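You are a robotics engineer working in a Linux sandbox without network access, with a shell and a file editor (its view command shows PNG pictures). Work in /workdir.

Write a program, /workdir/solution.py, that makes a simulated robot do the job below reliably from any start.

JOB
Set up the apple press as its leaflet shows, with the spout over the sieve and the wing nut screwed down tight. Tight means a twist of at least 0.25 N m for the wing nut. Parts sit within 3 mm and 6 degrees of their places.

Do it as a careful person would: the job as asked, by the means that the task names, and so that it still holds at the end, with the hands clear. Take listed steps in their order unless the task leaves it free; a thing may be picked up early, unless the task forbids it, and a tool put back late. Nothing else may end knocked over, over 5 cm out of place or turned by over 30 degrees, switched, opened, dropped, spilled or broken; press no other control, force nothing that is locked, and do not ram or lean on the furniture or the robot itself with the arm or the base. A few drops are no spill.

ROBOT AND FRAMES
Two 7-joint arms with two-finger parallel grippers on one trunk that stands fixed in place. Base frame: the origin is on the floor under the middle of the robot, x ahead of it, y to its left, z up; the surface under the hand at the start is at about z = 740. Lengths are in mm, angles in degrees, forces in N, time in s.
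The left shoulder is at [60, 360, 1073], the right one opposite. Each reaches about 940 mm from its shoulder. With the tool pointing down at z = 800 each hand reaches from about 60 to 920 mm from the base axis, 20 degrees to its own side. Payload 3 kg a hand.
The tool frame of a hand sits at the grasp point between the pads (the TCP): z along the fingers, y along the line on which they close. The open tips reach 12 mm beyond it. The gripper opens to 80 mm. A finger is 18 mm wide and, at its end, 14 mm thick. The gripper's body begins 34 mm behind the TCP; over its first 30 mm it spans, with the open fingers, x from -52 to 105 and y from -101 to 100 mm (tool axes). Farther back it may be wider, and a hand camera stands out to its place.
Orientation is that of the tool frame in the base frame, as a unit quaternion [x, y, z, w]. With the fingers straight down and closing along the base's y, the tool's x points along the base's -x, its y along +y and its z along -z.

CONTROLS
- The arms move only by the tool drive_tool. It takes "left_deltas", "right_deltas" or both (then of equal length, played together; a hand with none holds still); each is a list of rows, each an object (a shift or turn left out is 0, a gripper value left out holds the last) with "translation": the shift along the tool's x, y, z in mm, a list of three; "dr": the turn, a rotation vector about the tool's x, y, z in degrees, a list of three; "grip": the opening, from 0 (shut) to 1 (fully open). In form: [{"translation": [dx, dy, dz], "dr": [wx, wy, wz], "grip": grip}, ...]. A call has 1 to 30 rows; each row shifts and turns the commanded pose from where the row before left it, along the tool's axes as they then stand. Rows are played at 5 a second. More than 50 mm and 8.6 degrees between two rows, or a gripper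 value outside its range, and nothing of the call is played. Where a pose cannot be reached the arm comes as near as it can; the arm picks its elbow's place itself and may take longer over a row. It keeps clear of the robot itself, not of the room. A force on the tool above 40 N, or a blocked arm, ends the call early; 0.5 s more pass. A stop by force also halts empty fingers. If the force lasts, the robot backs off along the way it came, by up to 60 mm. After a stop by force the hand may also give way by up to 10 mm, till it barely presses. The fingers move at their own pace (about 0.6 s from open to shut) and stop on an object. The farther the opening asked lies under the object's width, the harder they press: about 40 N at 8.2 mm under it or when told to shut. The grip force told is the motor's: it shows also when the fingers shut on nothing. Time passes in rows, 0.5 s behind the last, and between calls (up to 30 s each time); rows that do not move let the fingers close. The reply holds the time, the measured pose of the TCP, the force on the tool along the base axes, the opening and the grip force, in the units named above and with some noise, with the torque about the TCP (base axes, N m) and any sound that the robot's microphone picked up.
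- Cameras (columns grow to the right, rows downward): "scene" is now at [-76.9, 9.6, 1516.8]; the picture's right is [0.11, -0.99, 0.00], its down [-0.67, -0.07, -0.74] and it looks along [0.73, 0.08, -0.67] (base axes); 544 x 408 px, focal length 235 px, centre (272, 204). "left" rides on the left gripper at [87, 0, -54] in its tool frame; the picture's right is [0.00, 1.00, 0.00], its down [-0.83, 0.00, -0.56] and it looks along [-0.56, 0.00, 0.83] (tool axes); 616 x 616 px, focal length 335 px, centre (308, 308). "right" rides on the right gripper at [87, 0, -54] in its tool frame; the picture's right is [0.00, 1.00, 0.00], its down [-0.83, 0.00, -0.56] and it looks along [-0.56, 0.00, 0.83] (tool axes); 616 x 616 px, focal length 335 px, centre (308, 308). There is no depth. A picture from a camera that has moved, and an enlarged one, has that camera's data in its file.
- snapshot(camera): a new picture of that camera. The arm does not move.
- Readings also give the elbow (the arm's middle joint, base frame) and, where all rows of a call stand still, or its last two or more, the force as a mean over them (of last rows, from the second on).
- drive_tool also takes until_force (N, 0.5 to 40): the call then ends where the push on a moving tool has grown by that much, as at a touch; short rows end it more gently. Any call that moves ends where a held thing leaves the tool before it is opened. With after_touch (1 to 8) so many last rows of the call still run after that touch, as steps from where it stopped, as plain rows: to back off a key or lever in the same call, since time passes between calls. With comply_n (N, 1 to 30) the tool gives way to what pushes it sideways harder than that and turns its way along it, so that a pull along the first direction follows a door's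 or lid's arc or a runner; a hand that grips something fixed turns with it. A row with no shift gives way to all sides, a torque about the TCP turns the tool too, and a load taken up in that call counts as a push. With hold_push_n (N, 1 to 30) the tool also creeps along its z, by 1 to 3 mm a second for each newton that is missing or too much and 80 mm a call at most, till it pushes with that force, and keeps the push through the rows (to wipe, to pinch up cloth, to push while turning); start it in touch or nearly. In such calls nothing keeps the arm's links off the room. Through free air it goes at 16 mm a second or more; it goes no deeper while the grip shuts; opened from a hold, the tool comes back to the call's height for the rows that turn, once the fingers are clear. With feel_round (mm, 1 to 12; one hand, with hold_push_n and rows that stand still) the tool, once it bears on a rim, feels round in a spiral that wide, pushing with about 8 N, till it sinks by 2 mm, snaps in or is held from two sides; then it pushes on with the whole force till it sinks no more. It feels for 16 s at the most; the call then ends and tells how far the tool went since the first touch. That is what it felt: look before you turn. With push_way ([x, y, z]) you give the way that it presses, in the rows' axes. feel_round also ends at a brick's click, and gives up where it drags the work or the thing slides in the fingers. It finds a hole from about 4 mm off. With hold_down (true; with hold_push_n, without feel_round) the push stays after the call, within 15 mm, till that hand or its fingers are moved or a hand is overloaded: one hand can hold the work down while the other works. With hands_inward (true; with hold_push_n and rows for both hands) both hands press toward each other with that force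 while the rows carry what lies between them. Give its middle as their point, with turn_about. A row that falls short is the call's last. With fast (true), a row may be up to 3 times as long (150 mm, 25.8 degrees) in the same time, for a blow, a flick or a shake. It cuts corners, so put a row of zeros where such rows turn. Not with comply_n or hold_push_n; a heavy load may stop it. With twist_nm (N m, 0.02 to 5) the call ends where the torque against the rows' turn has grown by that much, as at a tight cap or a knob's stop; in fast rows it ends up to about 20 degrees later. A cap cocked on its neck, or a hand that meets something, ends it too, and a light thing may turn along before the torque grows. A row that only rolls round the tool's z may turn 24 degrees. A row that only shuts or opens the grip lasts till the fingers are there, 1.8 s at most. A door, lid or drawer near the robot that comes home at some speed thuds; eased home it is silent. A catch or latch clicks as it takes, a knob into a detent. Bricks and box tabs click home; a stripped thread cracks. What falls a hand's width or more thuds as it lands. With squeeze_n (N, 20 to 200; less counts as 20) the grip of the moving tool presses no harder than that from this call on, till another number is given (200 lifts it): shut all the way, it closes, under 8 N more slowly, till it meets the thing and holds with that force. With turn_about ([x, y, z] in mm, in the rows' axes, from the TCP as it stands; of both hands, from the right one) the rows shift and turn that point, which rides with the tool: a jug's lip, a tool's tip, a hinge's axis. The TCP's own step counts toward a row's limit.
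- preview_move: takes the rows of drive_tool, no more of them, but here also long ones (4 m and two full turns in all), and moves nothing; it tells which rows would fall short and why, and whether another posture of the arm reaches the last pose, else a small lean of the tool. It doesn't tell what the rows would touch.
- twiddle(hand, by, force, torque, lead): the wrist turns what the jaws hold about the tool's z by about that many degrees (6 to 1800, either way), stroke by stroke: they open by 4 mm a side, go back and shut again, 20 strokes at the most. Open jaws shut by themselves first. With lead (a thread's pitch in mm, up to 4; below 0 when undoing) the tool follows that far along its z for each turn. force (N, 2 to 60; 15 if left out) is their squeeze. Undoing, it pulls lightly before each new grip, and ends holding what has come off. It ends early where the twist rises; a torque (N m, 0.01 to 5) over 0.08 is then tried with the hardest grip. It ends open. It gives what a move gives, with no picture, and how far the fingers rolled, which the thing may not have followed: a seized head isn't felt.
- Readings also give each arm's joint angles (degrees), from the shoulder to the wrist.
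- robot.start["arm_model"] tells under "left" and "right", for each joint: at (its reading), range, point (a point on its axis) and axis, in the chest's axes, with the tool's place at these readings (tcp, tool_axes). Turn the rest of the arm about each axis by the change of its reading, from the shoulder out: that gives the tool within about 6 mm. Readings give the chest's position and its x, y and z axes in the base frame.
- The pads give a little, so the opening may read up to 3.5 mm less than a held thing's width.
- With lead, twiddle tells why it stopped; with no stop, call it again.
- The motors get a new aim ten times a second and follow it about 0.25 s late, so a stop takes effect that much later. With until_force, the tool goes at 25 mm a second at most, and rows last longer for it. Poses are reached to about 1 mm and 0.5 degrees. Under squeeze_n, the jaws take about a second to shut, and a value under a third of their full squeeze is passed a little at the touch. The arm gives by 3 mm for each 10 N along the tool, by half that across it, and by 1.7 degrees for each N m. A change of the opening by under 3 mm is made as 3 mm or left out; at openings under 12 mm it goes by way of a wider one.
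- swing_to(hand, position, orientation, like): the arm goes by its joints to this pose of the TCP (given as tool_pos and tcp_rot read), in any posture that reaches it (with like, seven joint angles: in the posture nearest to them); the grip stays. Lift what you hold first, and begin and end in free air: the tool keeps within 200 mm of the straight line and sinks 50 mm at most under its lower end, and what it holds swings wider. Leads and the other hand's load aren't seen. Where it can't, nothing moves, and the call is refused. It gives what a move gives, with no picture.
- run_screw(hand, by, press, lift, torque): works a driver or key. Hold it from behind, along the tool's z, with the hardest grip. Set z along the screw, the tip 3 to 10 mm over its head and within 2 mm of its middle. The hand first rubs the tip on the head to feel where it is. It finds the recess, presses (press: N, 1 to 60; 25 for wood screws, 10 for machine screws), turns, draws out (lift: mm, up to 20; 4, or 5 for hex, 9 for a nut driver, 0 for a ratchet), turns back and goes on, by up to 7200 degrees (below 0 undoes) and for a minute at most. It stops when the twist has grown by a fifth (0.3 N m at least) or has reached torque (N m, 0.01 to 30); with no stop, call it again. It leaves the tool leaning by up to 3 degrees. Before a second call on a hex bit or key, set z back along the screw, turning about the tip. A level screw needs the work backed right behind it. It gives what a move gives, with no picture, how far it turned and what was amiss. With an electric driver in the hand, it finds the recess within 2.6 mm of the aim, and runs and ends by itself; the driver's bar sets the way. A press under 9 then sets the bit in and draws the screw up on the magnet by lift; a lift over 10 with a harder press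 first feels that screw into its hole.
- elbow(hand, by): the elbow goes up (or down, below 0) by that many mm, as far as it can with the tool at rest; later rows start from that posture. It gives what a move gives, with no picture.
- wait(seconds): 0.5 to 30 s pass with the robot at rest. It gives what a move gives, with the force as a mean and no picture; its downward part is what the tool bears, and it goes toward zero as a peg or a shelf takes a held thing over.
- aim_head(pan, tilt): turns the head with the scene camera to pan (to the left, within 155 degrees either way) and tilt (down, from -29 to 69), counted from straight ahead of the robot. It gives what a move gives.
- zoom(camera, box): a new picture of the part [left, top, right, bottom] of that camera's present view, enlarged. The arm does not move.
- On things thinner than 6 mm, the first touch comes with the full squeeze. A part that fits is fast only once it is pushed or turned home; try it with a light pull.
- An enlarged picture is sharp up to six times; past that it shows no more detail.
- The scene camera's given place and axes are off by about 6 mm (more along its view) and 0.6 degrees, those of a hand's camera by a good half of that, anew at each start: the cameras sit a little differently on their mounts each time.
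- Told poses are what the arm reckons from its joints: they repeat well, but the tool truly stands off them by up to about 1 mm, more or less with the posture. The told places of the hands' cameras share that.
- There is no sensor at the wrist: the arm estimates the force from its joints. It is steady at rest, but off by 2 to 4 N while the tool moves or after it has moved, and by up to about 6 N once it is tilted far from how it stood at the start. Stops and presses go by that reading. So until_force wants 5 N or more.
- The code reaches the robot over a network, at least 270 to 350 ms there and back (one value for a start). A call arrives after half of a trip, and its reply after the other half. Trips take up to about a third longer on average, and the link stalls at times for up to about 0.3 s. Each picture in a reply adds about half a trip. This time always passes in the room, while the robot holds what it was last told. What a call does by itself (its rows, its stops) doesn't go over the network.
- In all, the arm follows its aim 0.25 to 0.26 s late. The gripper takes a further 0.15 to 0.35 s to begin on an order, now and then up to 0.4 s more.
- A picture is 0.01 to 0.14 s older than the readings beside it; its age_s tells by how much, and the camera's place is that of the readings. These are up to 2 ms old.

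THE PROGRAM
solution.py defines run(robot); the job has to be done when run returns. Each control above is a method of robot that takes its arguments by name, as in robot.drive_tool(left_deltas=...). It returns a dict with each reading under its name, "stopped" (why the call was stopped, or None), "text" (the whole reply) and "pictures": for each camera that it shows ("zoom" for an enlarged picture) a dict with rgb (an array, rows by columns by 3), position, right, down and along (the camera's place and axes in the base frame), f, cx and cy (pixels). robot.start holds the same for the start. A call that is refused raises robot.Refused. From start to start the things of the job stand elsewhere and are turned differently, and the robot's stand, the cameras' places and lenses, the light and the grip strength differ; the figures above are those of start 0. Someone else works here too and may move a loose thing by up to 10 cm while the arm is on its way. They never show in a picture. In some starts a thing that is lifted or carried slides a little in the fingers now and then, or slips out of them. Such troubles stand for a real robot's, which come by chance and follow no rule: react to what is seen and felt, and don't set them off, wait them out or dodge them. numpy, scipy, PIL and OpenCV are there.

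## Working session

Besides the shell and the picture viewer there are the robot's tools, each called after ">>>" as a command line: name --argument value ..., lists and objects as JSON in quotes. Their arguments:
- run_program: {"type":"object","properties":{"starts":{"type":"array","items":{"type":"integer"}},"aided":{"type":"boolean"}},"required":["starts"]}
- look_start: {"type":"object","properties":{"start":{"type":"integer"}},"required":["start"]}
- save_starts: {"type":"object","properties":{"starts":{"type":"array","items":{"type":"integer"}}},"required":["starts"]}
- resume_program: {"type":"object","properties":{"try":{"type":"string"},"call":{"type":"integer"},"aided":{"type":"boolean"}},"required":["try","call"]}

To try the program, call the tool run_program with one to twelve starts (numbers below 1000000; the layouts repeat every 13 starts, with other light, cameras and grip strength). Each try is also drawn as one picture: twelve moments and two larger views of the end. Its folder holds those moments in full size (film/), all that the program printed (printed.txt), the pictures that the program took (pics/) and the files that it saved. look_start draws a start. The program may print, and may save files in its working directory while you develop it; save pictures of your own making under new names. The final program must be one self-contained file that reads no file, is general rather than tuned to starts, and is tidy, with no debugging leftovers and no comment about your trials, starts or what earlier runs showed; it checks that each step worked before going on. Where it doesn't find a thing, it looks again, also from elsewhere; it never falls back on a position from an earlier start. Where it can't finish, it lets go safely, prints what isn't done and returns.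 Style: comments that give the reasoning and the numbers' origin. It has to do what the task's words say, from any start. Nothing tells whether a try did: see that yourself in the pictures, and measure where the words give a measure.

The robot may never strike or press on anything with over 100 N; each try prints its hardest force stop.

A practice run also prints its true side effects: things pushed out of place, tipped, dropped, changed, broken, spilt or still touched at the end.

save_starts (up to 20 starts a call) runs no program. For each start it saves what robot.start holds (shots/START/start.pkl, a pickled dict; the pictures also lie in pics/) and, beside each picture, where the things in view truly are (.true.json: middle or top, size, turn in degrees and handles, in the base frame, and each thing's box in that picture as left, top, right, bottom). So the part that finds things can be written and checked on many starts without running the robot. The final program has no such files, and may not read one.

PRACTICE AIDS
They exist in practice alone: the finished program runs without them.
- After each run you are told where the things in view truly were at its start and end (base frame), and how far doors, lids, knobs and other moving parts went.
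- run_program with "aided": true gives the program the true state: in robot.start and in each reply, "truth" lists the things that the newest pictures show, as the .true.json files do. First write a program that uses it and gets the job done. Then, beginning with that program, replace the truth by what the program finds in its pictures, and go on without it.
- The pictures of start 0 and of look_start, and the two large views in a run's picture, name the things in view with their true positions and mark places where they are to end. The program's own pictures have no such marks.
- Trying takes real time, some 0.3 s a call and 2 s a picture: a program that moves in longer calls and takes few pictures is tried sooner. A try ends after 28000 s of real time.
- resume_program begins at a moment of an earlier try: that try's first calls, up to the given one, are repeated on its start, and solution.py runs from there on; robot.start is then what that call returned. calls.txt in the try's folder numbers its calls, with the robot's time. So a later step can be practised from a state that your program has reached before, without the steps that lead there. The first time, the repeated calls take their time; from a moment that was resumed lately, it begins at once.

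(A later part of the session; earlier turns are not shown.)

```bash
cd /workdir && cat src/d_vision.py
```

```text
# ======================================================================================
# Vision: colours tell where to look, and a thing's edges, fitted to the picture, tell its pose.
# ======================================================================================
class View:
    """A picture, the camera's pose, and the camera's own hand: boxes in the frame in which the camera is at `mount`."""

    def __init__(self, picture, pose, boxes=(), mount=SAME):
        self.pose, self.f = pose, picture["f"]
        self.centre = np.array([picture["cx"], picture["cy"]]) - 0.5  # pixel middles lie at half numbers
        # In logarithms, a contrast doesn't depend on the light; the 25 keeps the grain of dark places down.
        self.rgb = cv2.GaussianBlur(np.asarray(picture["rgb"], np.float32) + 25, (0, 0), 0.8)
        self.tone = np.log(self.rgb)
        self.inside = np.pad(np.ones(np.array(self.tone.shape[:2]) - 8, np.uint8), 4)
        self.hand, self.free = Shape(), self.inside.copy()  # free: the pixels that show no hand
        for box in boxes:
            self.hand.solid(rectangle(*box.T[0], *box.T[1]), *box.T[2], inv(mount))
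            cv2.fillConvexPoly(self.free, cv2.convexHull(self.project(grid(*box.T), mount).round().astype(np.int32)), 0)
        green = self.tone[..., 1] - self.tone[..., [0, 2]].mean(2) > 0.05
        green &= self.tone[..., 1] - self.tone[..., 0] > 0.05
        relative = self.tone - np.median(self.tone[green] if green.any() else self.tone[0], axis=0)
        self.colours = np.dstack([relative[..., [0, 2]] - relative[..., [1]], relative.mean(2)])

    @property
    def eye(self):
        return self.pose[:3, 3]

    def project(self, points, pose=None):
        local = apply(inv(self.pose if pose is None else pose), points)
        return local[..., :2] / np.maximum(local[..., 2:], 1.0) * self.f + self.centre

    def pixel_size(self, point):
        return max(apply(inv(self.pose), point)[2], 20.0) / self.f

    def sample(self, image, pixels):
        u, v = np.moveaxis(np.rint(pixels).astype(int), -1, 0)
        return image[np.clip(v, 0, image.shape[0] - 1), np.clip(u, 0, image.shape[1] - 1)]

    def sees(self, points):
        return self.sample(self.free, self.project(points)) > 0

    def shows(self, colour, points):
        values = self.sample(self.colours, self.project(points))
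        return ((values > colour[0]) & (values < colour[1])).all(-1)


def outline(shape, T, view, others=()):
    """The edges of a shape at T that show in the view, with the things `others` in the way: their points,
    their normals in the picture, how plainly each shows, and which are drawn lines."""
    E = shape.edges
    points = apply(T, E[:, :3])
    along, face_a, face_b = (E[:, k:k + 3] @ T[:3, :3].T for k in (3, 6, 9))
    sight = unit(view.eye - points)
    front_a, front_b, rod = (face_a * sight).sum(1) > 0, (face_b * sight).sum(1) > 0, ~face_a.any(1)
    # A rounded edge shows where the line of sight grazes it, or, between two visible faces, at its middle.
    grazed = (front_a ^ front_b) | rod
    outward = unit(np.cross(along, sight))
    outward *= np.where((outward * (face_a + face_b)).sum(1) < 0, -1, 1)[:, None]
    points = points + E[:, 12:13] * np.where(grazed[:, None], outward, unit(face_a + face_b))
    shown = (front_a | front_b | rod) & (view.sample(view.inside, view.project(points)) > 0)
    for thing, pose in ((view.hand, view.pose), (shape, T), *others):
        shown[shown] = ~thing.hides(pose, points[shown], view.eye)
    points, drawn = points[shown], E[shown, 13] > 0
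    tangent = view.project(points + along[shown] * 0.1) - view.project(points)
    foreshortening = norm(np.cross(along[shown], sight[shown]))
    return points, unit(tangent[:, ::-1] * (1, -1)), np.where(grazed[shown] | drawn, 1.0, 0.4) * foreshortening, drawn


def edge_count(shape, T, views, others=()):
    return sum(len(outline(shape, T, view, others)[0]) for view in views)


def nearest_edges(view, pixels, normals, drawn, reach):
    """Searches along each normal, reach pixels each way, for a step of colour (or a red line): its offset and strength."""
    offsets = span(reach.max() + 3, 0.5)
    profile = 0
    for aside in (-1.5, 0, 1.5):
        at = pixels + aside * normals[:, ::-1] * (1, -1) * ~drawn[:, None]
        at = (at[:, None] + normals[:, None] * offsets[:, None]).astype(np.float32)
        profile = profile + cv2.remap(view.rgb, at[..., 0], at[..., 1], cv2.INTER_LINEAR,
                                      borderMode=cv2.BORDER_REPLICATE) / 3
    profile = profile / profile.mean(1, keepdims=True)  # not logarithms: they would shift a blurred edge
    change = profile[:, 6:-4] - profile[:, 4:-6]
    grey = change.mean(2, keepdims=True)
    step = np.sqrt(grey[..., 0] ** 2 + 4 * ((change - grey) ** 2).sum(2))  # hue counts double: shadows have little
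    red = profile[..., 0] - profile[..., 1]
    strength = np.where(drawn[:, None], np.maximum(2 * red[:, 5:-5] - red[:, :-10] - red[:, 10:], 0), step)
    offsets, middle = offsets[6:-6], strength[:, 1:-1]
    near = np.abs(offsets) / reach[:, None]
    peaks = (middle >= strength[:, 2:]) & (middle > strength[:, :-2]) & (near <= 1)
    merit = peaks * np.sqrt(middle) * np.exp(-1.4 * near ** 2)
    best = merit.argmax(1)
    a, b, c = (strength[np.arange(len(best)), best + k] for k in range(3))
    return offsets[best] + 0.25 * (a - c) / np.minimum(a - 2 * b + c, -1e-6), b * (merit.max(1) > 0)


def adjust(scene, spread, windows):
    """Robust least squares on edges.  scene(x) lists (shape, pose, view, camera pose, things in the way); x starts
    at 0 and is expected within spread; windows are the shrinking distances (mm) within which edges are looked for.
    Returns x and the share of the edges in view that were found where the fit has them."""
    spread = np.array(spread, float)
    x, share = np.zeros(len(spread)), 0.0
    for window in windows:
        found, expected = {}, 0.0
        for k, (shape, T, view, camera, others) in enumerate(scene(x)):
            view.pose = camera
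            points, normals, weights, drawn = outline(shape, T, view, others)
            if len(points) < 8:
                continue
            size, pixels = view.pixel_size(points.mean(0)), view.project(points)
            # Where a thing has drawn lines, its other edges are lumpy cloth: four times less exact.
            loose = np.where(drawn | ~shape.edges[:, 13].any(), 1.0, 4.0)
            reach = np.maximum(2, np.maximum(window, 0.6 * loose) / size)
            offsets, strength = nearest_edges(view, pixels, normals, drawn, reach)
            real = strength > 0.03  # the grain stays under this
            found[k] = [v[real] for v in (apply(inv(T), points), pixels + normals * offsets[:, None],
                                          normals * (size / loose[:, None]), weights,
                                          np.full(len(points), max(0.5, 0.6 * size)))]
            expected += weights[real | (view.sample(view.rgb, pixels).min(1) < 265)].sum()  # glare swallows edges
        if not found:
            return x, 0.0

        def misfit(x):
            return np.concatenate([((view.project(apply(T, found[k][0]), camera) - found[k][1]) * found[k][2]).sum(1)
                                   for k, (_, T, view, camera, _) in enumerate(scene(x)) if k in found])

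        weights, allowed = (np.concatenate([entry[k] for entry in found.values()]) for k in (3, 4))
        errors = misfit(x)
        J = np.stack([(misfit(x + step) - errors) / 0.01 for step in 0.01 * np.eye(len(x))], 1)
        for _ in range(3):
            w = weights / 0.3 ** 2 / (1 + (errors / (0.25 * window)) ** 2)  # an edge is good to 0.3 mm
            step = np.linalg.solve(J.T @ (J * w[:, None]) + np.diag(spread ** -2), J.T @ (errors * w) + x / spread ** 2)
            x, errors = x - step, errors - J @ step
        share = weights[np.abs(errors) < allowed].sum() / (expected + 4)  # a few edges prove little
    return x, share


def fit(shape, T, views, spread, others=(), frame=None, windows=(2.5, 1.5, 1.0, 0.7)):
    """Refines a pose.  spread: how far it may be off, along and about the axes of `frame` (level, if left out)."""
    frame = shift(*T[:3, 3]) if frame is None else frame
    local = inv(frame) @ T

    def scene(x):
        return [(shape, frame @ nudged(SAME, x) @ local, view, view.pose, others) for view in views]

    x, share = adjust(scene, spread, windows)
    return scene(x)[0][1], share


def contrast_met(shape, poses, shifts, view, cell, others=(), most=200):
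    """For each of the poses and each of its shifts: how much contrast up to `most` of the shape's edge points meet,
    in the picture scaled to cell mm a pixel."""
    shifts = np.broadcast_to(shifts, (len(poses), *shifts.shape[-2:]))
    middles = view.project(apply(poses[0], shape.middle) + shifts[0])
    size = view.pixel_size(apply(poses[0], shape.middle) + shifts[0].mean(0))
    margin = (1.3 * shape.radius + 25) / size
    low, high = (np.clip(v, 0, view.tone.shape[1::-1]).astype(int) for v in (middles.min(0) - margin, middles.max(0) + margin))
    scores = np.zeros(shifts.shape[:2])
    if (high - low).min() < 24:
        return scores
    scale = min(1.0, size / cell)
    small = cv2.resize(view.tone[low[1]:high[1], low[0]:high[0]], None, fx=scale, fy=scale, interpolation=cv2.INTER_AREA)
    small = cv2.GaussianBlur(small, (0, 0), 0.6)
    down, right = np.gradient(small + (small - small.mean(2, keepdims=True)), axis=(0, 1))
    # Eight maps of the contrast across each direction, less that along it, and a ninth of red lines.
    maps = [norm(right * c + down * s) for c, s in arc(1.0, count=16)[:8].astype(np.float32)]
    maps = [np.maximum(maps[k] - maps[k - 4], 0) for k in range(8)]
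    red = small[..., 0] - small[..., 1]
    maps.append(3 * np.maximum(red - cv2.GaussianBlur(red, (0, 0), 3), 0))
    maps = np.stack([cv2.GaussianBlur(m / (m + 0.08), (0, 0), 0.8) for m in maps])
    maps[:, [0, -1]] = maps[:, :, [0, -1]] = 0
    for k, T in enumerate(poses):
        points, normals, weights, drawn = (v[::1 + len(v) // most] for v in outline(shape, T, view, others))
        layer = np.where(drawn, 8, np.rint(np.arctan2(normals[:, 1], normals[:, 0]) * 8 / np.pi).astype(int) % 8)
        pixels = (view.project(points + shifts[k][:, None]) - low + 0.5) * scale
        u, v = np.moveaxis(np.clip(pixels, 0, np.array(maps.shape[:0:-1]) - 1).astype(int), -1, 0)
        scores[k] = maps[layer, v, u] @ np.sqrt(weights) / (np.sqrt(weights).sum() + most / 20)
    return scores


def scan(shape, poses, shifts, views, cell, others=(), handicap=0.0):
    """Tries each of the poses with each of the shifts, and returns the one whose edges meet the most contrast."""
    scores = sum(contrast_met(shape, poses, shifts, view, cell, others) for view in views) - handicap
    i, j = np.unravel_index(scores.argmax(), scores.shape)
    return shift(*shifts[j]) @ poses[i]


def spun(kind, T, rotvecs):
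    """The pose turned about the thing's middle by each of the rotation vectors.
    The pan turns about its hub: its rim then scores the same at every angle, and the spout decides."""
    about = shift(*apply(T, kind.shape.middle * (0, 0, 1) if kind is PAN else kind.shape.middle))
    return [about @ turn(rotvec) @ inv(about) @ T for rotvec in rotvecs]


def locate(kind, T, views, within, turned, others=(), rise=0.05):
    """The pose of a thing that rests within so many mm and degrees of T, and the share of its edges found."""
    stages = [(max(1.0, within / 10), within, turned)]
    if stages[0][0] > 1.0 or kind is BAG:
        stages.append((0.5, 3.0, 7.0) if kind is BAG else (1.0, 4.0, 9.0))  # the seam's zigzag is fine
    for cell, within, turned in stages:
        poses = spun(kind, T, np.outer(span(min(turned, kind.period / 2), 3.0 * cell), EZ))
        steps = span(within, 1.5 * cell)
        T = scan(kind.shape, poses, grid(steps, steps, [0]), views[:1], cell, others)
    return fit(kind.shape, T, views, (3, 3, rise, 0.01, 0.01, 5 if kind.period else 0.01), others)


CELL = 4.0  # mm, of the maps of the table
AREA = np.arange(360, 1120, CELL), np.arange(-800, 800, CELL)  # what the two hands can reach of it, and a margin


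def colour_map(colour, height, views):
    """For each cell of the level cut at this height: the share of the views in which it has that colour."""
    cells = grid(*AREA, [TABLE_Z + height])
    seen = np.array([view.sees(cells) for view in views])
    share = (np.array([view.shows(colour, cells) for view in views]) & seen).sum(0) / np.maximum(seen.sum(0), 1)
    return share.reshape(len(AREA[0]), -1).astype(np.float32)


def table_map(views):
    """The cells of the table top: the convex hull of its large green patches."""
    green = ndimage.binary_opening(colour_map(TABLE_COLOUR, 0, views) > 0.6, np.ones((7, 7)))
    top = np.zeros(green.shape, np.uint8)
    if green.any():
        cv2.fillConvexPoly(top, cv2.convexHull(np.argwhere(green)[:, ::-1].astype(np.int32)), 1)
    return top > 0


def likely_places(kind, views, where, known, number):
    """Poses on the cells `where`, and off the known things, at which the kind's footprint fits a patch of its colour.
    The best come first."""
    patch = colour_map(kind.colour, kind.cut, views)
    rest = shift(*-apply(kind.rest, kind.shape.middle)[:2]) @ kind.rest
    skin = apply(rest, kind.shape.skin)
    half = int(norm(skin[:, :2]).max() / CELL) + 4
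    angles = np.arange(0, kind.period, 15) if kind.period > 90 else [0]
    scores = []
    for angle in angles:
        inside, hull = np.zeros((2, 2 * half + 1, 2 * half + 1), np.uint8)
        at = np.rint(apply(turn(angle * EZ), skin)[:, 1::-1] / CELL + half).astype(np.int32)
        inside[at[:, 1], at[:, 0]] = 1
        inside = cv2.morphologyEx(inside, cv2.MORPH_CLOSE, np.ones((3, 3), np.uint8))
        cv2.fillConvexPoly(hull, cv2.convexHull(at), 1)
        around = cv2.dilate(hull, np.ones((7, 7), np.uint8)) - hull
        scores.append(cv2.filter2D(patch, -1, (inside / inside.sum() - around / around.sum()).astype(np.float32)))
    best = np.max(scores, 0) * where
    peaks = np.argwhere((best == ndimage.maximum_filter(best, 9)) & (best > 0.1))
    poses = (flat_pose(AREA[0][i], AREA[1][j], TABLE_Z, angles[np.argmax([s[i, j] for s in scores])]) @ rest
             for i, j in sorted(peaks, key=lambda at: -best[tuple(at)]))
    return list(itertools.islice((T for T in poses if not overlaps(kind, T, known, 0.3)), number))


def best_views(kind, T, views, others):
    """The views that show much of a thing at T from near by, the best first."""
    def merit(view):
        return edge_count(kind.shape, T, [view], others) / norm(view.eye - T[:3, 3]) ** 0.5

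    merits = [merit(view) for view in views]
    return [views[k] for k in np.argsort(merits)[::-1] if merits[k] > 0.5 * max(merits)]


def colour_share(kind, T, views):
    """How much of a thing at T has its kind's colour."""
    points = apply(T, kind.shape.skin[::5] * 0.95 + kind.shape.middle * 0.05)
    return np.mean([view.shows(kind.colour, points)[view.sees(points)].mean() for view in views])


def detect(kind, views, where, known, number, together=3, rise=0.05):
    """Up to `number` poses of things of this kind that rest on the table and aren't among the known (shape, pose)."""
    found = []
    for T in likely_places(kind, views, where, known, number + 2):
        others = [(shape, pose) for shape, pose in known if norm(pose[:3, 3] - T[:3, 3]) < 300]
        good = best_views(kind, T, views, others)[:together]
        if good:
            T, share = locate(kind, T, good, 18, 180, others, rise)
            found.append((share * min(1.0, 2 * colour_share(kind, T, good)), T))
    poses = []
    for share, T in sorted(found, key=lambda entry: -entry[0]):
        if share > 0.42 and not overlaps(kind, T, known + [(kind.shape, pose) for pose in poses], 0.05):
            poses.append(T)
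    return poses[:number]


def attitudes(kind, tilts):
    """A thing's turns, 22.5 degrees apart, that tilt it by these angles from the way it rests."""
    round_ = kind.period < 90 or kind is PAN
    turns = []
    for tilt in tilts:
        count = max(1, round(16 * np.sin(np.radians(tilt))))
        for own in [0] if round_ else np.arange(count) * 360 / count:
            T = turn(tilt * EX) @ turn(own * EZ) @ kind.rest
            if lean_of(kind, righted(kind, T)) > tilt - 1:  # otherwise a smaller tilt looks the same
                turns += [turn(yaw * EZ) @ T for yaw in ([0] if round_ and count == 1 else np.arange(0, 360, 22.5))]
    return turns


def find_fallen(kind, views, spot, known, tilts):
    """A thing that has come to lie within 150 mm of the spot, on the table or on known things, tilted by about one
    of these angles.  Returns its pose and how well the views bear it out (0 to 1)."""
    shape, step, half = kind.shape, 8.0, 36
    heights = np.full((2 * half + 1,) * 2, TABLE_Z)
    for other, pose in known:
        points = apply(pose, other.skin[other.skin[:, 2] < 81])  # nothing stays on the spindle's tip
        at = np.clip(np.rint((points[:, :2] - spot[:2]) / step).astype(int) + half, 0, 2 * half)
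        np.maximum.at(heights, tuple(at.T), points[:, 2])

    def coloured(points):
        return np.mean([view.shows(kind.colour, points) for view in views], 0)

    # Only the 500 places that show its colour best are tried; the beaker has none, and gets the nearest.
    cells = grid(span(18, 1), span(18, 1)).astype(int) + half
    ground = np.c_[spot[:2] + (cells - half) * step, heights[tuple(cells.T)]]
    promise = coloured(ground[:, None] + grid(span(12, 12), span(12, 12), [8, 24])).mean(1) - norm(cells - half) / 100
    cells, ground = (v[np.argsort(-promise)[:500]] for v in (cells, ground))
    poses, shifts, colours = [], [], []
    for T in attitudes(kind, tilts):
        points = (shape.skin[::1 + len(shape.skin) // 240] - shape.middle) @ T[:3, :3].T
        under = cells[:, None] + np.rint(0.85 * points[:, :2] / step).astype(int)  # 0.85: room to slide into a gap
        middles = np.c_[ground[:, :2], (heights[under[..., 0], under[..., 1]] - points[:, 2]).max(1)]
        poses.append(shift(*middles[0] - apply(T, shape.middle)) @ T)
        shifts.append(middles - middles[0])
        colours.append(coloured(middles[:, None] + 0.85 * points[::10]).mean(1))
    if not poses:
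        return None, 0.0
    shifts = np.array(shifts)
    scores = np.mean([contrast_met(shape, poses, shifts, view, 3.5, most=80) for view in views], 0) + 0.15 * np.array(colours)
    turns = np.array(poses)[:, :3, :3]
    found = []
    for enough in (0.85, 0.8, 0.7, 0.65, 0.6, 0.6, 0.6, 0.6):
        i, j = np.unravel_index(scores.argmax(), scores.shape)
        found.append(settle(kind, shift(*shifts[i, j]) @ poses[i], views, known))
        alike = np.einsum("nij,ij->n", turns, turns[i]) > 1 + 2 * np.cos(np.radians(35))
        scores[np.ix_(alike, norm(ground - ground[j]) < 25)] = 0
        if max(merit for _, merit in found) > enough:
            break
    return max(found, key=lambda entry: entry[1])


def settle(kind, T, views, known):
    """Refines a pose that may be off by 12 mm and 12 degrees in every way.  Returns it, and how well it is borne out."""
    others = [(shape, pose) for shape, pose in known if norm(pose[:2, 3] - T[:2, 3]) < 220]
    for cell in (2.4, 1.2, 0.6)[:3 if kind is BAG else 2]:  # the seam's zigzag is fine
        poses = spun(kind, T, grid(*[span(4 * cell, 4 * cell)] * 3))
        T = scan(kind.shape, poses, grid(*[span(4 * cell, 1.33 * cell)] * 3), views, cell, others)
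        if kind in (PAN, CAGE):  # where the spout or the slats are
            angles = span(kind.period / 2 if cell > 2 else 9, 2 * cell)
            T = scan(kind.shape, spun(kind, T, np.outer(angles, T[:3, 2])), np.zeros((1, 3)), views, cell, others)
    T, share = fit(kind.shape, T, views, (4, 4, 4, 6, 6, 6), others, windows=(3.5, 2.5, 1.5, 1.0, 0.7))
    T = righted(kind, T)
    if lean_of(kind, T) < 6 and abs(apply(T, kind.shape.skin)[:, 2].min() - TABLE_Z) < 5:  # it rests on the table
        resting = T @ inv(kind.rest)
        T = fit(kind.shape, flat_pose(*resting[:2, 3], TABLE_Z, yaw_of(resting)) @ kind.rest, views, (2, 2, 0.05, 0.01, 0.01, 3), others)[0]
    # What is mostly hidden, or lies inside another thing, fits by chance.
    shown, whole = (edge_count(kind.shape, T, views, hiding) for hiding in (others, ()))
    if overlaps(kind, T, others, 0.15, -2) or apply(T, kind.shape.skin)[:, 2].min() < TABLE_Z - 5:
        return T, 0.0
    return T, share * min(1.0, 2 * shown / max(whole, 1))


def overlaps(kind, T, things, share, gap=2.0):
    points = apply(T, kind.shape.skin[::3])
    return any((shape.distance(pose, points) < gap).mean() > share for shape, pose in things if shape.solids)


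def calibrate(shots, stand):
    """Where a hand camera truly sits, from its shots (view, tool pose) of the stand, which is roughly at `stand`.
    Returns the camera's pose in the tool's frame, the stand's pose and the share of edges found."""
    def solution(x):
        return CAMERA @ nudged(SAME, x[:6]), nudged(stand, np.r_[x[6:9], 0, 0, x[9]])

    def scene(x):
        mount, T = solution(x)
        return [(STAND.shape, T, view, shift(*wobble) @ tool @ mount, ())
                for (view, tool), wobble in zip(shots, x[10:].reshape(-1, 3))]

    # The task's figures: the mount is off by some 4 mm and 0.4 degrees, and the arm errs a little in each posture.
    spread = [4, 4, 4, 0.5, 0.5, 0.5, 8, 8, 0.3, 2] + [0.3] * 3 * len(shots)
    x, share = adjust(scene, spread, (12, 9, 7, 5, 4, 3, 2, 1.5, 1, 0.7))
    return *solution(x), share


def find_leaflet(views):
    """The leaflet's pose, or None.  It faces the robot, so its foot is a line with white behind and green in front."""
    white, green = colour_map(LEAFLET_COLOUR, 0, views), colour_map(TABLE_COLOUR, 0, views)
    found = []
    for yaw in span(30, 2):
        behind, before = strips = np.zeros((2, 131, 131), np.float32)
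        for strip, (x0, x1) in zip(strips, ((2, 24), (-24, -2))):
            corners = rectangle(x0, x1, -210, 210) @ turn(-yaw * EZ)[:2, :2]
            cv2.fillConvexPoly(strip, np.rint(corners[:, ::-1] / CELL + 65).astype(np.int32), 1)
            strip /= strip.sum()
        score = sum(cv2.filter2D(colour, -1, weights, borderType=cv2.BORDER_CONSTANT)
                    for colour, weights in ((white, 2 * behind - before), (green, before - behind)))
        i, j = np.unravel_index(score.argmax(), score.shape)
        found.append((score[i, j], flat_pose(AREA[0][i], AREA[1][j], TABLE_Z, yaw) @ shift(96.5)))
    score, pose = max(found, key=lambda entry: entry[0])
    return pose if score > 1.8 else None  # a perfect foot scores 3


def clutter(views, top, known):
    """Points on whatever else stands on the table (the leaflet, fruit), and a fence along its far edges.

    A spot in the air is free if any view shows the green table behind it; it is taken if a view shows
    something there that is neither the table nor a known thing, and it stands on other such spots."""
    leaflet = [(LEAFLET_SHAPE, pose) for pose in [find_leaflet(views)] if pose is not None]
    xs, ys, zs = AREA[0][::3], AREA[1][::3], TABLE_Z + np.arange(36, 320, 12)
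    spots = grid(xs, ys, zs)
    free, strange = np.zeros((2, len(spots)), bool)
    for view in views:
        unknown = view.free.copy()
        for shape, pose in known + leaflet:
            pixels = view.project(apply(pose, shape.skin))
            if np.abs(pixels).max() < 3000:  # not behind the camera
                cv2.fillConvexPoly(unknown, cv2.convexHull(pixels.astype(np.int32)), 0)
        free |= view.shows(TABLE_COLOUR, spots) & view.sees(spots)
        strange |= view.sample(cv2.erode(unknown, np.ones((9, 9), np.uint8)), view.project(spots)) > 0
    free, strange = (v.reshape(len(xs), len(ys), -1) for v in (free, strange))
    top = top[::3, ::3]
    base = ndimage.binary_opening(strange[..., 0] & ~free[..., 0] & ndimage.binary_erosion(top, iterations=3))
    taken = np.logical_and.accumulate(~free, axis=2) & base[..., None]
    taken &= ~ndimage.binary_erosion(taken)
    # Beyond the table there may be walls, except toward the robot.
    fence = ndimage.binary_dilation(top, iterations=3) & ~ndimage.binary_dilation(top, iterations=2)
    fence &= np.arange(len(xs))[:, None] > np.argwhere(top)[:, 0].min() + 8
    taken[..., ::2] |= fence[..., None]
    return np.vstack([spots[taken.ravel()]] + [apply(pose, shape.skin) for shape, pose in leaflet])
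```

```bash
cd /workdir && cat src/e_arm.py
```

```text
# ======================================================================================
# The arms.
# ======================================================================================
DOWN = pose_of([-EX, EY, -EZ])  # the tool with its fingers straight down, closing along y
CAMERA = pose_of([EY, (-0.8269, 0, -0.5624), (-0.5624, 0, 0.8269)], (86.6, 0, -53.5))  # as told, in the tool's frame
FULL_OPENING = 80.0


def hand_boxes(opening):
    """The gripper as boxes (low and high corner) in the tool's frame: the task's figures, refined by pictures."""
    boxes = [((-19, -101, -50), (19, 101, -34)), ((-25, -101, -75), (25, 101, -50)),  # the body, wider farther back
             ((-31, -101, -108), (31, 101, -75)), ((-53, -17, -87), (-18, 17, -46)),  # and the box on its side
             ((74, -14, -86), (110, 14, -49)), ((18, -7, -86), (74, 7, -56))]  # the camera and its stalk
    for sign in (1, -1):  # each finger: its end, and the root that slants outward
        for half_width, inner, outer, z0, z1 in ((8.75, 0, 14, -6, 12), (10.5, 1, 20, -20, -6), (10.5, 1, 26, -34, -20)):
            y0, y1 = sorted((sign * (opening / 2 + inner), sign * (opening / 2 + outer)))
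            boxes.append(((-half_width, y0, z0), (half_width, y1, z1)))
    return np.array(boxes, float)


def hand_view(picture, tool, mount, opening):
    """The view of a hand camera.  Its own fingers and the body's lower end hide a part of it."""
    return View(picture, tool @ mount, hand_boxes(opening)[[0, 6, 7, 8, 9, 10, 11]] + [[-1.2], [1.2]], mount)


class Chain:
    """An arm's joints, for many postures at once."""

    def __init__(self, model, chest):
        self.told = np.array(model["at"], float)
        self.low, self.high = np.array(model["range"], float).T
        self.points = apply(chest, model["point"])
        self.axes = unit(np.array(model["axis"]) @ chest[:3, :3].T)
        self.tool = chest @ pose_of(model["tool_axes"], model["tcp"])

    def forward(self, q):
        """Each joint's point and axis, and the tool's pose."""
        angles = np.radians(q - self.told)[:, :, None, None]
        T, points, axes = np.tile(SAME, (len(q), 1, 1)), [], []
        for k, (point, axis) in enumerate(zip(self.points, self.axes)):
            points.append(T[:, :3, :3] @ point + T[:, :3, 3])
            axes.append(T[:, :3, :3] @ axis)
            K = np.array([[0, -axis[2], axis[1]], [axis[2], 0, -axis[0]], [-axis[1], axis[0], 0]])
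            joint = np.tile(SAME, (len(q), 1, 1))
            joint[:, :3, :3] += np.sin(angles[:, k]) * K + (1 - np.cos(angles[:, k])) * (K @ K)
            joint[:, :3, 3] = point - joint[:, :3, :3] @ point
            T = T @ joint
        return np.stack(points, 1), np.stack(axes, 1), T @ self.tool

    def solve(self, poses, q, rounds):
        """Damped least squares from the postures q on, with a weak pull toward the elbow standing up.
        The last joint is left unbounded.  Returns the postures and how far (mm) each still falls short."""
        lever = 250.0  # mm that weigh as much as a radian
        for _ in range(rounds + 1):
            points, axes, tool = self.forward(q)
            error = np.c_[(poses - tool)[:, :3, 3] / lever, np.radians(rotvec_of(poses @ inv(tool)))]
            J = np.concatenate([np.cross(axes, tool[:, None, :3, 3] - points) / lever, axes], 2)
            pull = -np.radians(q) * (0, 0, 0.1, 0, 0.05, 0, 0)
            rest = error - np.einsum("nji,nj->ni", J, pull)
            step = pull + (J @ np.linalg.solve(J.transpose(0, 2, 1) @ J + 1e-3 * np.eye(6), rest[..., None]))[..., 0]
            q = q + np.degrees(step * np.minimum(1, 0.4 / np.maximum(np.abs(step).max(1, keepdims=True), 1e-9)))
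            q[:, :6] = np.clip(q[:, :6], self.low[:6] + 3, self.high[:6] - 3)
        return q, norm(error) * lever

    def postures(self, poses):
        """The posture that the robot will about take at each pose, and how strained it is (inf: out of reach)."""
        def heading_of(v):
            return np.degrees(np.arctan2(v[..., 1], v[..., 0]))

        # The search starts from the told posture, swung toward the pose and rolled like it.
        q = np.tile(self.told, (len(poses), 1))
        swing = heading_of(poses[:, :3, 3] - self.points[0]) - heading_of(self.tool[:3, 3] - self.points[0])
        q[:, 0] += swing * np.sign(self.axes[0, 2])
        quaternion = Rotation.from_matrix((poses @ inv(self.tool))[:, :3, :3]).as_quat()
        q[:, 6] += (2 * np.degrees(np.arctan2(quaternion[:, 2], quaternion[:, 3])) - swing) * np.sign(self.axes[6, 2])
        q, short = self.solve(poses, q, 22)
        middle = (self.low[6] + self.high[6]) / 2
        q[:, 6] = wrap(q[:, 6] - middle) + middle
        room = np.minimum(q - self.low, self.high - q)
        room[:, 3] = np.minimum(room[:, 3], q[:, 3] - 27)  # at 27 degrees the elbow is straight
        strain = (np.maximum(0, 1 - room / 40) ** 2).sum(1) * 2 + (q[:, 4] / 120) ** 2 + ((q[:, 6] - middle) / 400) ** 2
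        return q, np.where((short < 1.5) & (room.min(1) > 6) & (room[:, 6] > 12), strain, np.inf)


class Trouble(Exception):
    """Something is not as planned: look again and plan anew."""


class Link:
    """The robot, with its latest readings."""

    def __init__(self, robot):
        self.robot = robot
        self.readings = dict(robot.start)

    def call(self, control, **arguments):
        reply = getattr(self.robot, control)(**arguments)
        self.readings.update(reply)
        return reply


class Arm:
    def __init__(self, link, side):
        self.link, self.side = link, side
        self.sign = 1 if side == "left" else -1
        start = link.robot.start
        self.chain = Chain(start["arm_model"][side], pose_of(start["chest axes"], start["chest position"]))
        self.shoulder = self.chain.points[0]
        self.home = shift(450, self.sign * 400, 1110) @ DOWN  # above all things, and out of the other arm's way
        self.mount, self.offset = CAMERA, np.zeros(3)  # the camera on the hand; its told place against the tool's
        self.stand = None  # the stand's pose as this arm reckons it
        self.held = self.grasp = self.grip = None  # the thing in the hand, how it was taken, its pose in the tool's frame

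    def reading(self, name):
        return np.array(self.link.readings[f"{self.side}_{name}"], float)

    @property
    def pose(self):
        return pose_of(Rotation.from_quat(self.reading("tcp_rot")).as_matrix().T, self.reading("tool_pos"))

    @property
    def opening(self):
        return float(self.reading("opening"))

    @property
    def holding(self):
        """Whether the thing is still between the fingers.  The pads give by up to 3.5 mm."""
        return self.opening > max(self.grasp.width - 6, 0.8)

    @property
    def free_roll(self):
        """How far the last joint lets the hand turn clockwise and back, with 14 degrees to spare."""
        q7 = self.reading("joint angles")[6]
        room = self.chain.high[6] - q7 - 14, q7 - self.chain.low[6] - 14
        return room if self.chain.axes[6] @ self.chain.tool[:3, 2] > 0 else room[::-1]

    def spheres(self, q):
        """The arm from the gripper's neck to the elbow as balls: their middles for each posture, and their radii.
        The forearm's bar and the wrist's lobe stand out toward the robot's middle."""
        points, axes, tool = self.chain.forward(q)
        neck = [(0, 0, -150), (0, 0, -200), (0, 0, -245), (55, 0, -125), (-55, 0, -125)]
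        wrist, back, inward = points[:, 4], self.sign * axes[:, 4], -self.sign * axes[:, 5]
        forearm = [(0, 0), (0, 75), (60, 85), (120, 80), (170, 10), (240, 0), (310, 0)]
        middles = [tool[:, :3, :3] @ p + tool[:, :3, 3] for p in neck]
        middles += [wrist + a * back + b * inward for a, b in forearm] + [points[:, 3]]
        return np.stack(middles, 1), np.array([48, 48, 48, 28, 28, 60, 58, 42, 42, 62, 62, 62, 78])

    def drive(self, poses, speed=45.0, spin=8.0, opening=None, rest=0, **options):
        """Goes through the poses, by at most speed mm and spin degrees a row, then stands still for rest rows.
        Returns why the robot stopped early, or None."""
        rows, last = [], self.pose
        for goal in poses:
            start, step = last, difference(goal, last)
            count = int(max(1, np.ceil(norm(step[:3]) / speed), np.ceil(norm(step[3:]) / spin)))
            for k in range(1, count + 1):
                here = nudged(start, step * k / count)
                delta, last = inv(last) @ here, here
                rows.append({"translation": delta[:3, 3].tolist(), "dr": rotvec_of(delta).tolist()})
        return self.play(rows, opening, rest, **options)

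    @property
    def drift(self):
        """Wide turns of the hand let the shoulder drift from the posture that the plans reckon with: by so many degrees."""
        return np.abs(self.reading("joint angles") - self.planned_posture())[:3].max()

    def planned_posture(self):
        return self.chain.postures(self.pose[None])[0][0]

    def raise_elbow(self):
        sunk = self.chain.forward(self.planned_posture()[None])[0][0, 3, 2] - self.reading("elbow")[2]
        if sunk > 15:
            self.link.call("elbow", hand=self.side, by=float(sunk))

    def regain_posture(self):
        """The hand may stray by 200 mm meanwhile, so this is done at home alone."""
        try:
            self.link.call("swing_to", hand=self.side, position=self.reading("tool_pos").tolist(),
                           orientation=self.reading("tcp_rot").tolist(), like=self.planned_posture().tolist())
        except self.link.robot.Refused:
            self.raise_elbow()

    def roll(self, angle, spin=24.0, **options):
        """Turns the hand about its own z: clockwise, seen from above."""
        count = int(abs(angle) / spin) + 1
        return self.play([{"dr": [0.0, 0.0, angle / count]} for _ in range(count)], **options)

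    def play(self, rows, opening=None, rest=0, **options):
        rows = rows + [{"translation": [0.0, 0.0, 0.0]} for _ in range(rest)]
        if opening is not None:
            rows[0]["grip"] = float(np.clip(opening / FULL_OPENING, 0, 1))
        for first in range(0, len(rows), 30):  # a call takes 30 rows
            stopped = self.link.call("drive_tool", **{f"{self.side}_deltas": rows[first:first + 30]}, **options)["stopped"]
            if self.held and not self.holding:
                raise Trouble(f"a {self.held.kind.name} slipped out of the fingers")
            if stopped:
                return stopped
        return None
```

```bash
cd /workdir && cat src/f_plan.py
```

```text
# ======================================================================================
# Grasps, the leaflet's steps, and the choice of hand, grasp and route.
# ======================================================================================
Grasp = namedtuple("Grasp", "pose width gap cost")  # the tool in the part's frame; gap: air beside each finger


def pinch(x, y, tips, angle, lean, width, cost=0.0, gap=5.0, floor=3.0):
    """A grasp from above with the pads' middle over (x, y) and the fingertips at the height `tips`, but their
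    corners not under `floor`.  The camera is toward `angle`, and the hand leans away from it."""
    T = turn((angle - 180) * EZ) @ turn(lean * EY) @ DOWN
    tips = max(tips, floor + 8.75 * abs(T[2, 0]))  # a finger is 17.5 wide and reaches 12 beyond the TCP
    T[:3, 3] = x - 3 * T[0, 2], y - 3 * T[1, 2], tips - 12 * T[2, 2]
    return Grasp(T, width, gap, cost + (lean / 60) ** 2)


def opening_for(grasp):
    return min(grasp.width + 2 * grasp.gap, FULL_OPENING)


def grasps_of(kind):
    """The ways to hold a part.  Beside the spindle only some leave room for the gripper's body (202 long, 38 thick):
    the planner finds out which.  Costly ones hold less well and serve to bring a part within reach."""
    leans, both = (-40, -30, -15, 0, 15, 25, 35, 45), (0, 180)
    if kind is BEAKER:
        return [pinch(0, 0, 35, 0, lean, 56) for lean in leans]
    if kind is SIEVE:  # by the collar, above the beaker's rim
        return [pinch(0, 0, 19.5, 0, lean, 58) for lean in leans]
    if kind is PLATE:
        return [pinch(0, 0, 0, 0, lean, 30, floor=9) for lean in leans]
    if kind is CAGE:  # by the wall; the body has to lean past the spindle and still clear the rim
        return [pinch(58.8, side * -2, 69, side * 90, lean, 8, gap=7) for side in (1, -1) for lean in (42, 48)]
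    if kind is PAN:  # by the rim between the lugs; by the spout, its weight may turn it between the pads
        return [pinch(*arc(75.3, at, at, 1)[0], 0, at + side, lean, 3.3, gap=6, floor=6)
                for at in (70, 90, 110, 160, 180, 200, 250, 270, 290) for side in (90, -90) for lean in (0, 25, 40, 47)]
    if kind is BAG:  # from the flat side to the round one, or else by a tip, with one finger in the notch
        return ([pinch(x, 25.7, 0, angle, lean, 48, 0.01 * abs(x), floor=58)
                 for x in (-27, -23, 23, 27) for angle in both for lean in leans] +
                [pinch(x, y, 54, side * 90, side * lean, 41.5, 3.0, gap=3.9)
                 for x in (-31.7, 31.7) for side in (1, -1) for lean, y in ((15, -5), (28, -5.5), (42, -6))])
    if kind is BOARD:  # by the batten, across or end to end
        return ([pinch(x, 29.25, 0, angle, lean, 16, 0.01 * abs(x), floor=16.5)
                 for x in (-24, 0, 24) for angle in both for lean in leans] +
                [pinch(0, 29.25, 0, angle, lean, 68, 0.2, floor=16.5) for angle in (90, -90) for lean in leans])
    if kind is BLOCK:
        return [pinch(x, 0, 0, 0, lean, 20, 0.01 * abs(x), gap=4.5) for x in (-32, -26, 0, 26, 32) for lean in leans]
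    # The nut lies on its side.  A wing is taken from its sloping lower edge to the corner opposite (19.4 degrees
    # off the axis), which leaves the hole free.
    lying = [pinch(side * 30.7, 7.15, 6.5, angle + side * 19.4, lean, 27) for side in (1, -1) for angle in both for lean in leans]
    return [grasp._replace(pose=inv(NUT.rest) @ grasp.pose) for grasp in lying]


def spare_grasps_of(kind):
    """Grasps from all sides, for a part that has fallen over."""
    def all_round(point, axis, width, gap=4.0):
        closing = pose_of([np.roll(axis, -1), axis, np.roll(axis, 1)], point)
        return [Grasp(closing @ turn(angle * EY) @ shift(z=-3), width, gap, 1.0) for angle in range(0, 360, 15)]

    lines = {
        BEAKER.name: [((0, 0, z), EY, 56) for z in (15, 25, 35)],
        SIEVE.name: [((0, 0, 22), EY, 58), ((0, 0, 8), EY, 47)],
        PAN.name: [((89, 0, z), EY, 24) for z in (7, 15)] + [((x, y, 14), axis, 3.3, 6.0) for x, y, axis in
                                                             ((0, 75.3, EY), (0, -75.3, EY), (-75.3, 0, EX))],
        CAGE.name: [((58.8, 0, z), EX, 8) for z in (6, 74)],
        BAG.name: [((x, 25.7, z), EY, 48) for x in (-25, 25) for z in (14, 36, 58)] +
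                  [((x, y, 36), EZ, 72) for x, y in ((-33, 16), (0, 36), (33, 16))],
        BOARD.name: [((x, 25, 7), EY, 48) for x in (-25, 25)] + [((x, 10, 7), EZ, 14) for x in (-40, 40)] +
                    [((x, 29.25, 25), EY, 16) for x in (-24, 24)],
        BLOCK.name: [((x, 0, 10), axis, 20) for x in (0, 32) for axis in (EY, EZ)],
        PLATE.name: [((0, 0, 2.5), EY, 76, 2.0), ((0, 0, 14), EY, 30), ((28, 0, 3), EZ, 6)],
        NUT.name: [((0, 0, z), EY, 30) for z in (12, 22)] + [((x, 0, 27), EY, 7.2) for x in (-31, 31)],
    }
    return [grasp for line in lines[kind.name] for grasp in all_round(*line)]


def presses_of(kind):
    """The shut fingers just over a part's top, to drag it where no grasp fits."""
    tops = {BLOCK.name: [(0, 0, 20), (32, 0, 20)],
            BOARD.name: [(0, 29.25, 32), (-40, 12, 14), (40, 12, 14), (0, 46, 14)],
            NUT.name: [(0, 0, 30)]}
    leans = [(0, 0), *itertools.product((20, 32, 44), (0, -30, 30)), *itertools.product((20, 32), (-60, 60)), (20, 90), (20, -90)]
    presses = []
    for top, angle, (lean, roll) in itertools.product(tops.get(kind.name, ()), range(0, 360, 15), leans):
        T = turn(angle * EZ) @ turn(lean * EY) @ DOWN @ turn(roll * EZ)
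        lowest = np.r_[-np.sign(T[2, :2].round(6)) * (8.75, 14), 12]  # the fingertips' face, edge or corner that touches
        T[:3, 3] = top + 2 * EZ - apply(T, lowest)
        presses.append(Grasp(inv(kind.rest) @ T, 0, 0, (lean / 60) ** 2 + abs(roll) / 60))
    return presses


# The leaflet's steps, part by part.  `place` is in the stand's frame; the heights add up from the parts' sizes.  `entry`
# is how far above its place a part is still clear of what it has to go into, `over` of everything.  A bag ends 8 below
# the cage's rim, where no finger fits, and so slides the last `drop` by itself.  The nut slips 9 onto the spindle
# before its thread takes.
Step = namedtuple("Step", "kind place entry over drop")
STEPS = (
    Step(BEAKER, shift(RING_X, 0, 18), 11, 70, 0),
    Step(SIEVE, shift(RING_X, 0, 49.7), 23, 55, 0),
    Step(PAN, flat_pose(0, 0, 80, 180), 192, 215, 0),
    Step(CAGE, shift(z=83.3), 25, 212, 0),
    *(Step(BAG, flat_pose(0, 0, 83.3, yaw), 86, 212, 25) for yaw in (90, -90)),
    *(Step(BOARD, flat_pose(0, 0, 155.2, yaw), 20, 140, 0) for yaw in (90, -90)),
    *(Step(BLOCK, shift(0, y, 187.2), 8, 108, 0) for y in (23, -23)),
    *(Step(BLOCK, flat_pose(x, 0, 207.2, 90), 8, 88, 0) for x in (23, -23)),
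    Step(PLATE, shift(z=227.2), 44, 68, 0),
    Step(NUT, shift(z=257), 15, 39, 0),
)
LOOK_HEIGHT = 90.0  # from so far above its grasp, the hand's camera has a whole part in view
BACK_OFF = 50.0  # a hand that points sideways leaves a part backward, by so much


class Thing:
    def __init__(self, kind, pose=None):
        self.kind, self.pose = kind, pose

    @property
    def points(self):
        return apply(self.pose, self.kind.shape.skin)

    @property
    def middle(self):
        return apply(self.pose, self.kind.shape.middle)


class Room:
    """What is in the way, as points, and the cells of the table top."""

    def __init__(self, points, top=None):
        self.points, self.tree, self.top = points, cKDTree(points), top

    @cached_property
    def edge_map(self):
        return CELL * (ndimage.distance_transform_edt(np.pad(self.top, 1))[1:-1, 1:-1] - ndimage.distance_transform_edt(~self.top))

    def inside_edge(self, points):
        """How far inside the table's edge the points are."""
        cells = (points[:, :2] - (AREA[0][0], AREA[1][0])) / CELL
        return ndimage.map_coordinates(self.edge_map, cells.T, order=1, mode="nearest")

    def around_hand(self, T, opening):
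        """The air (mm) around the fingers and around the rest of the gripper."""
        boxes = hand_boxes(opening)
        near = self.points[self.tree.query_ball_point(apply(T, (15, 0, -50)), 175)]
        local = apply(inv(T), near)[:, None]
        air = norm(np.maximum(np.maximum(boxes[:, 0] - local, local - boxes[:, 1]), 0)).min(0, initial=60.0)
        lowest = (boxes * T[2, :3]).min(1).sum(1) + T[2, 3] - TABLE_Z
        air = np.minimum(air, lowest)
        return air[6:].min(), air[:6].min()

    def air_on_way(self, T, opening, lift):
        """The least air around the fingers and the gripper between T and `lift` above it, or None if it is too little."""
        fingers, body = np.inf, np.inf
        for height in [h for h in (0, 12, 30, 55, 85, 120, 160) if h < lift] + [lift]:
            fingers, body = np.minimum((fingers, body), self.around_hand(raised(T, height), opening))
            if fingers < 0.8 or body < 3:
                return None
        return fingers, body

    def around_arm(self, arm, q):
        middles, radii = arm.spheres(q)
        return (np.minimum(self.tree.query(middles)[0], middles[..., 2] - TABLE_Z) - radii).min(1)

    def around_points(self, points):
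        return min(self.tree.query(points, distance_upper_bound=60)[0].min(), points[:, 2].min() - TABLE_Z)


def clear_of(kind, grasps):
    """Those grasps with which the hand can come straight down on a resting part without touching it."""
    rest = raised(kind.rest, TABLE_Z)
    room = Room(apply(rest, kind.shape.skin))
    return [grasp for grasp in grasps if room.air_on_way(rest @ grasp.pose, opening_for(grasp), LOOK_HEIGHT)]


GRASPS = {kind.name: clear_of(kind, grasps_of(kind)) for kind in PARTS}
ALL_GRASPS = {kind.name: GRASPS[kind.name] + spare_grasps_of(kind) for kind in PARTS}
PRESSES = {kind.name: presses_of(kind) for kind in PARTS}


def turns_of(kind, pose):
    """The poses, turned about its own axis, at which a part looks and serves as at this one."""
    if kind is NUT:
        angles = np.arange(0, 360, 15) if np.array_equal(pose[2, :3].round(3), EZ) else [0]
    else:
        angles = np.arange(0, 360, kind.period or 15)
    return [pose @ turn(angle * EZ) for angle in angles]


def rate_grasps(arm, grasps, poses, lift, room):
    """For each grasp: the least cost of having the hand on a part at one of these poses, and up to `lift` above it
    (inf if it can't be had), and the pose at which that cost is met."""
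    tools = np.array(poses)[None] @ np.array([grasp.pose for grasp in grasps])[:, None]
    costs = np.full(tools.shape[:2], np.inf)
    # Low down and leaning by over 60 degrees, the gripper's body would lie on the table.
    likely = tools[..., 2, 2] < np.where(tools[..., 2, 3] < TABLE_Z + 150, -0.49, 0.3)
    likely &= norm(tools[..., :2, 3] - arm.shoulder[:2]) < 930
    if likely.any():
        stages = [tools[likely], raised(tools[likely], lift)]
        if stages[0][:, 2, 2].max() > -0.49:
            stages.append(stages[1] @ shift(z=-BACK_OFF))
        q, strain = arm.chain.postures(np.concatenate(stages))
        low, high = np.split(q, len(stages))[:2]
        air = np.min([room.around_arm(arm, low + wrap(high - low) * part) for part in (0, 0.5, 1)], 0)
        costs[likely] = strain.reshape(len(stages), -1).max(0) + np.where(air < 10, np.inf, 2 * np.maximum(0, 1 - air / 50) ** 2)
    best, best_pose = np.full(len(grasps), np.inf), [poses[0]] * len(grasps)
    for i, grasp in enumerate(grasps):
        for j in np.argsort(costs[i]):
            if costs[i, j] >= best[i]:
                break
            air = room.air_on_way(tools[i, j], opening_for(grasp), lift)
            cost = costs[i, j] + max(0, 1 - air[0] / 3) ** 2 + 2 * max(0, 1 - air[1] / 16) ** 2 if air else np.inf
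            if cost < best[i]:
                best[i], best_pose[i] = cost, poses[j]
    return best, best_pose


def sweep(A, B, laps=0, bow=(0.0, 0.0, 0.0)):
    """Poses from A to B, a row apart, off the straight line by `bow` in the middle.
    What turns about the vertical does so the short way round, plus `laps`."""
    quaternion = Rotation.from_matrix((B @ inv(A))[:3, :3]).as_quat()
    twist = wrap(2 * np.degrees(np.arctan2(quaternion[2], quaternion[3]))) + 360 * laps
    swing, move, bow = rotvec_of(turn(-twist * EZ) @ B @ inv(A)), B[:3, 3] - A[:3, 3], np.array(bow)
    count = int(max(np.hypot(twist, norm(swing)) / 7.9, np.hypot(norm(move), np.pi * norm(bow)) / 40)) + 1
    poses = []
    for part in np.arange(1, count + 1) / count:
        T = turn(part * twist * EZ) @ turn(part * swing) @ A
        T[:3, 3] = A[:3, 3] + part * move + np.sin(np.pi * part) * bow
        poses.append(T)
    return poses


def find_route(arm, start, q7, goal, opening, room, load=None):
    """Poses that take the hand up, across and down to the goal, or None.  `load` are the points of a held part in
    the tool's frame."""
    def air_at(T):
        return min(*room.around_hand(T, opening), np.inf if load is None else room.around_points(apply(T, load)))

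    def roomy(T, ends):
        """The way across keeps 22 mm of air, since the arm lags and cuts corners; toward a tighter end, down to 8."""
        return air_at(T) > min(22, *(max(8, air - 1) + 0.15 * norm(difference(T, end) * (1, 1, 1, 2, 2, 2)) for end, air in ends))

    def cost(way):
        """Low and short ways come first, and those from which a load that slips would stay on the table."""
        height, bow = way
        risk = 0.0
        if load is not None:
            parts, (a, b) = np.linspace(0, 1, 9)[:, None], (apply(T, load.mean(0)) for T in (start, goal))
            inside = room.inside_edge(a + parts * (b - a) + np.sin(np.pi * parts) * bow)
            risk = np.maximum(np.minimum(120, inside[0] + parts[:, 0] * (inside[-1] - inside[0])) - inside, 0).max()
        return height + 0.6 * norm(bow) + bow[2] / 4 + 8 * risk

    heights = {max(TABLE_Z + z, min(start[2, 3], goal[2, 3])) for z in (0, 95, 130, 190, 260, 330, 400)}
    # A bow toward the shoulder gets round the spindle and keeps a leaning hand within reach; one upward gets over it.
    inward = unit((arm.shoulder - (start + goal)[:3, 3] / 2) * (1, 1, 0))
    aside = unit(np.cross(EZ, goal[:3, 3] - start[:3, 3]))
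    bows = [pull * inward + hump * EZ for pull in (0, 130, 260) for hump in (0, 90)] + [by * aside for by in (-160, -80, 80, 160)]
    for height, bow in sorted(itertools.product(heights, bows), key=cost):
        A, B = (raised(T, max(0.0, height - T[2, 3])) for T in (start, goal))
        ends = [(T, air_at(T)) for T in (A, B)]
        for laps in (0, -1, 1) if min(air for _, air in ends) > 8 else ():
            up, across, down = sweep(start, A), sweep(A, B, laps, bow), sweep(B, goal)
            if not all(roomy(T, ends) for T in across) or not all(min(room.around_hand(T, opening)) > 0.5 for T in down):
                continue
            way = up + across + down
            q, strain = arm.chain.postures(np.array(way))
            q[:, 6] = np.unwrap(np.r_[q7, q[:, 6]], period=360)[1:]
            if q[len(up):, 6].min() < arm.chain.low[6] + 6 or q[len(up):, 6].max() > arm.chain.high[6] - 6:
                continue
            smooth = np.abs(np.diff(q, axis=0)).max() < 40
            if smooth and np.isfinite(strain[len(up):]).all() and room.around_arm(arm, q[len(up):]).min() > 5:
                return way
            break
    return None
```

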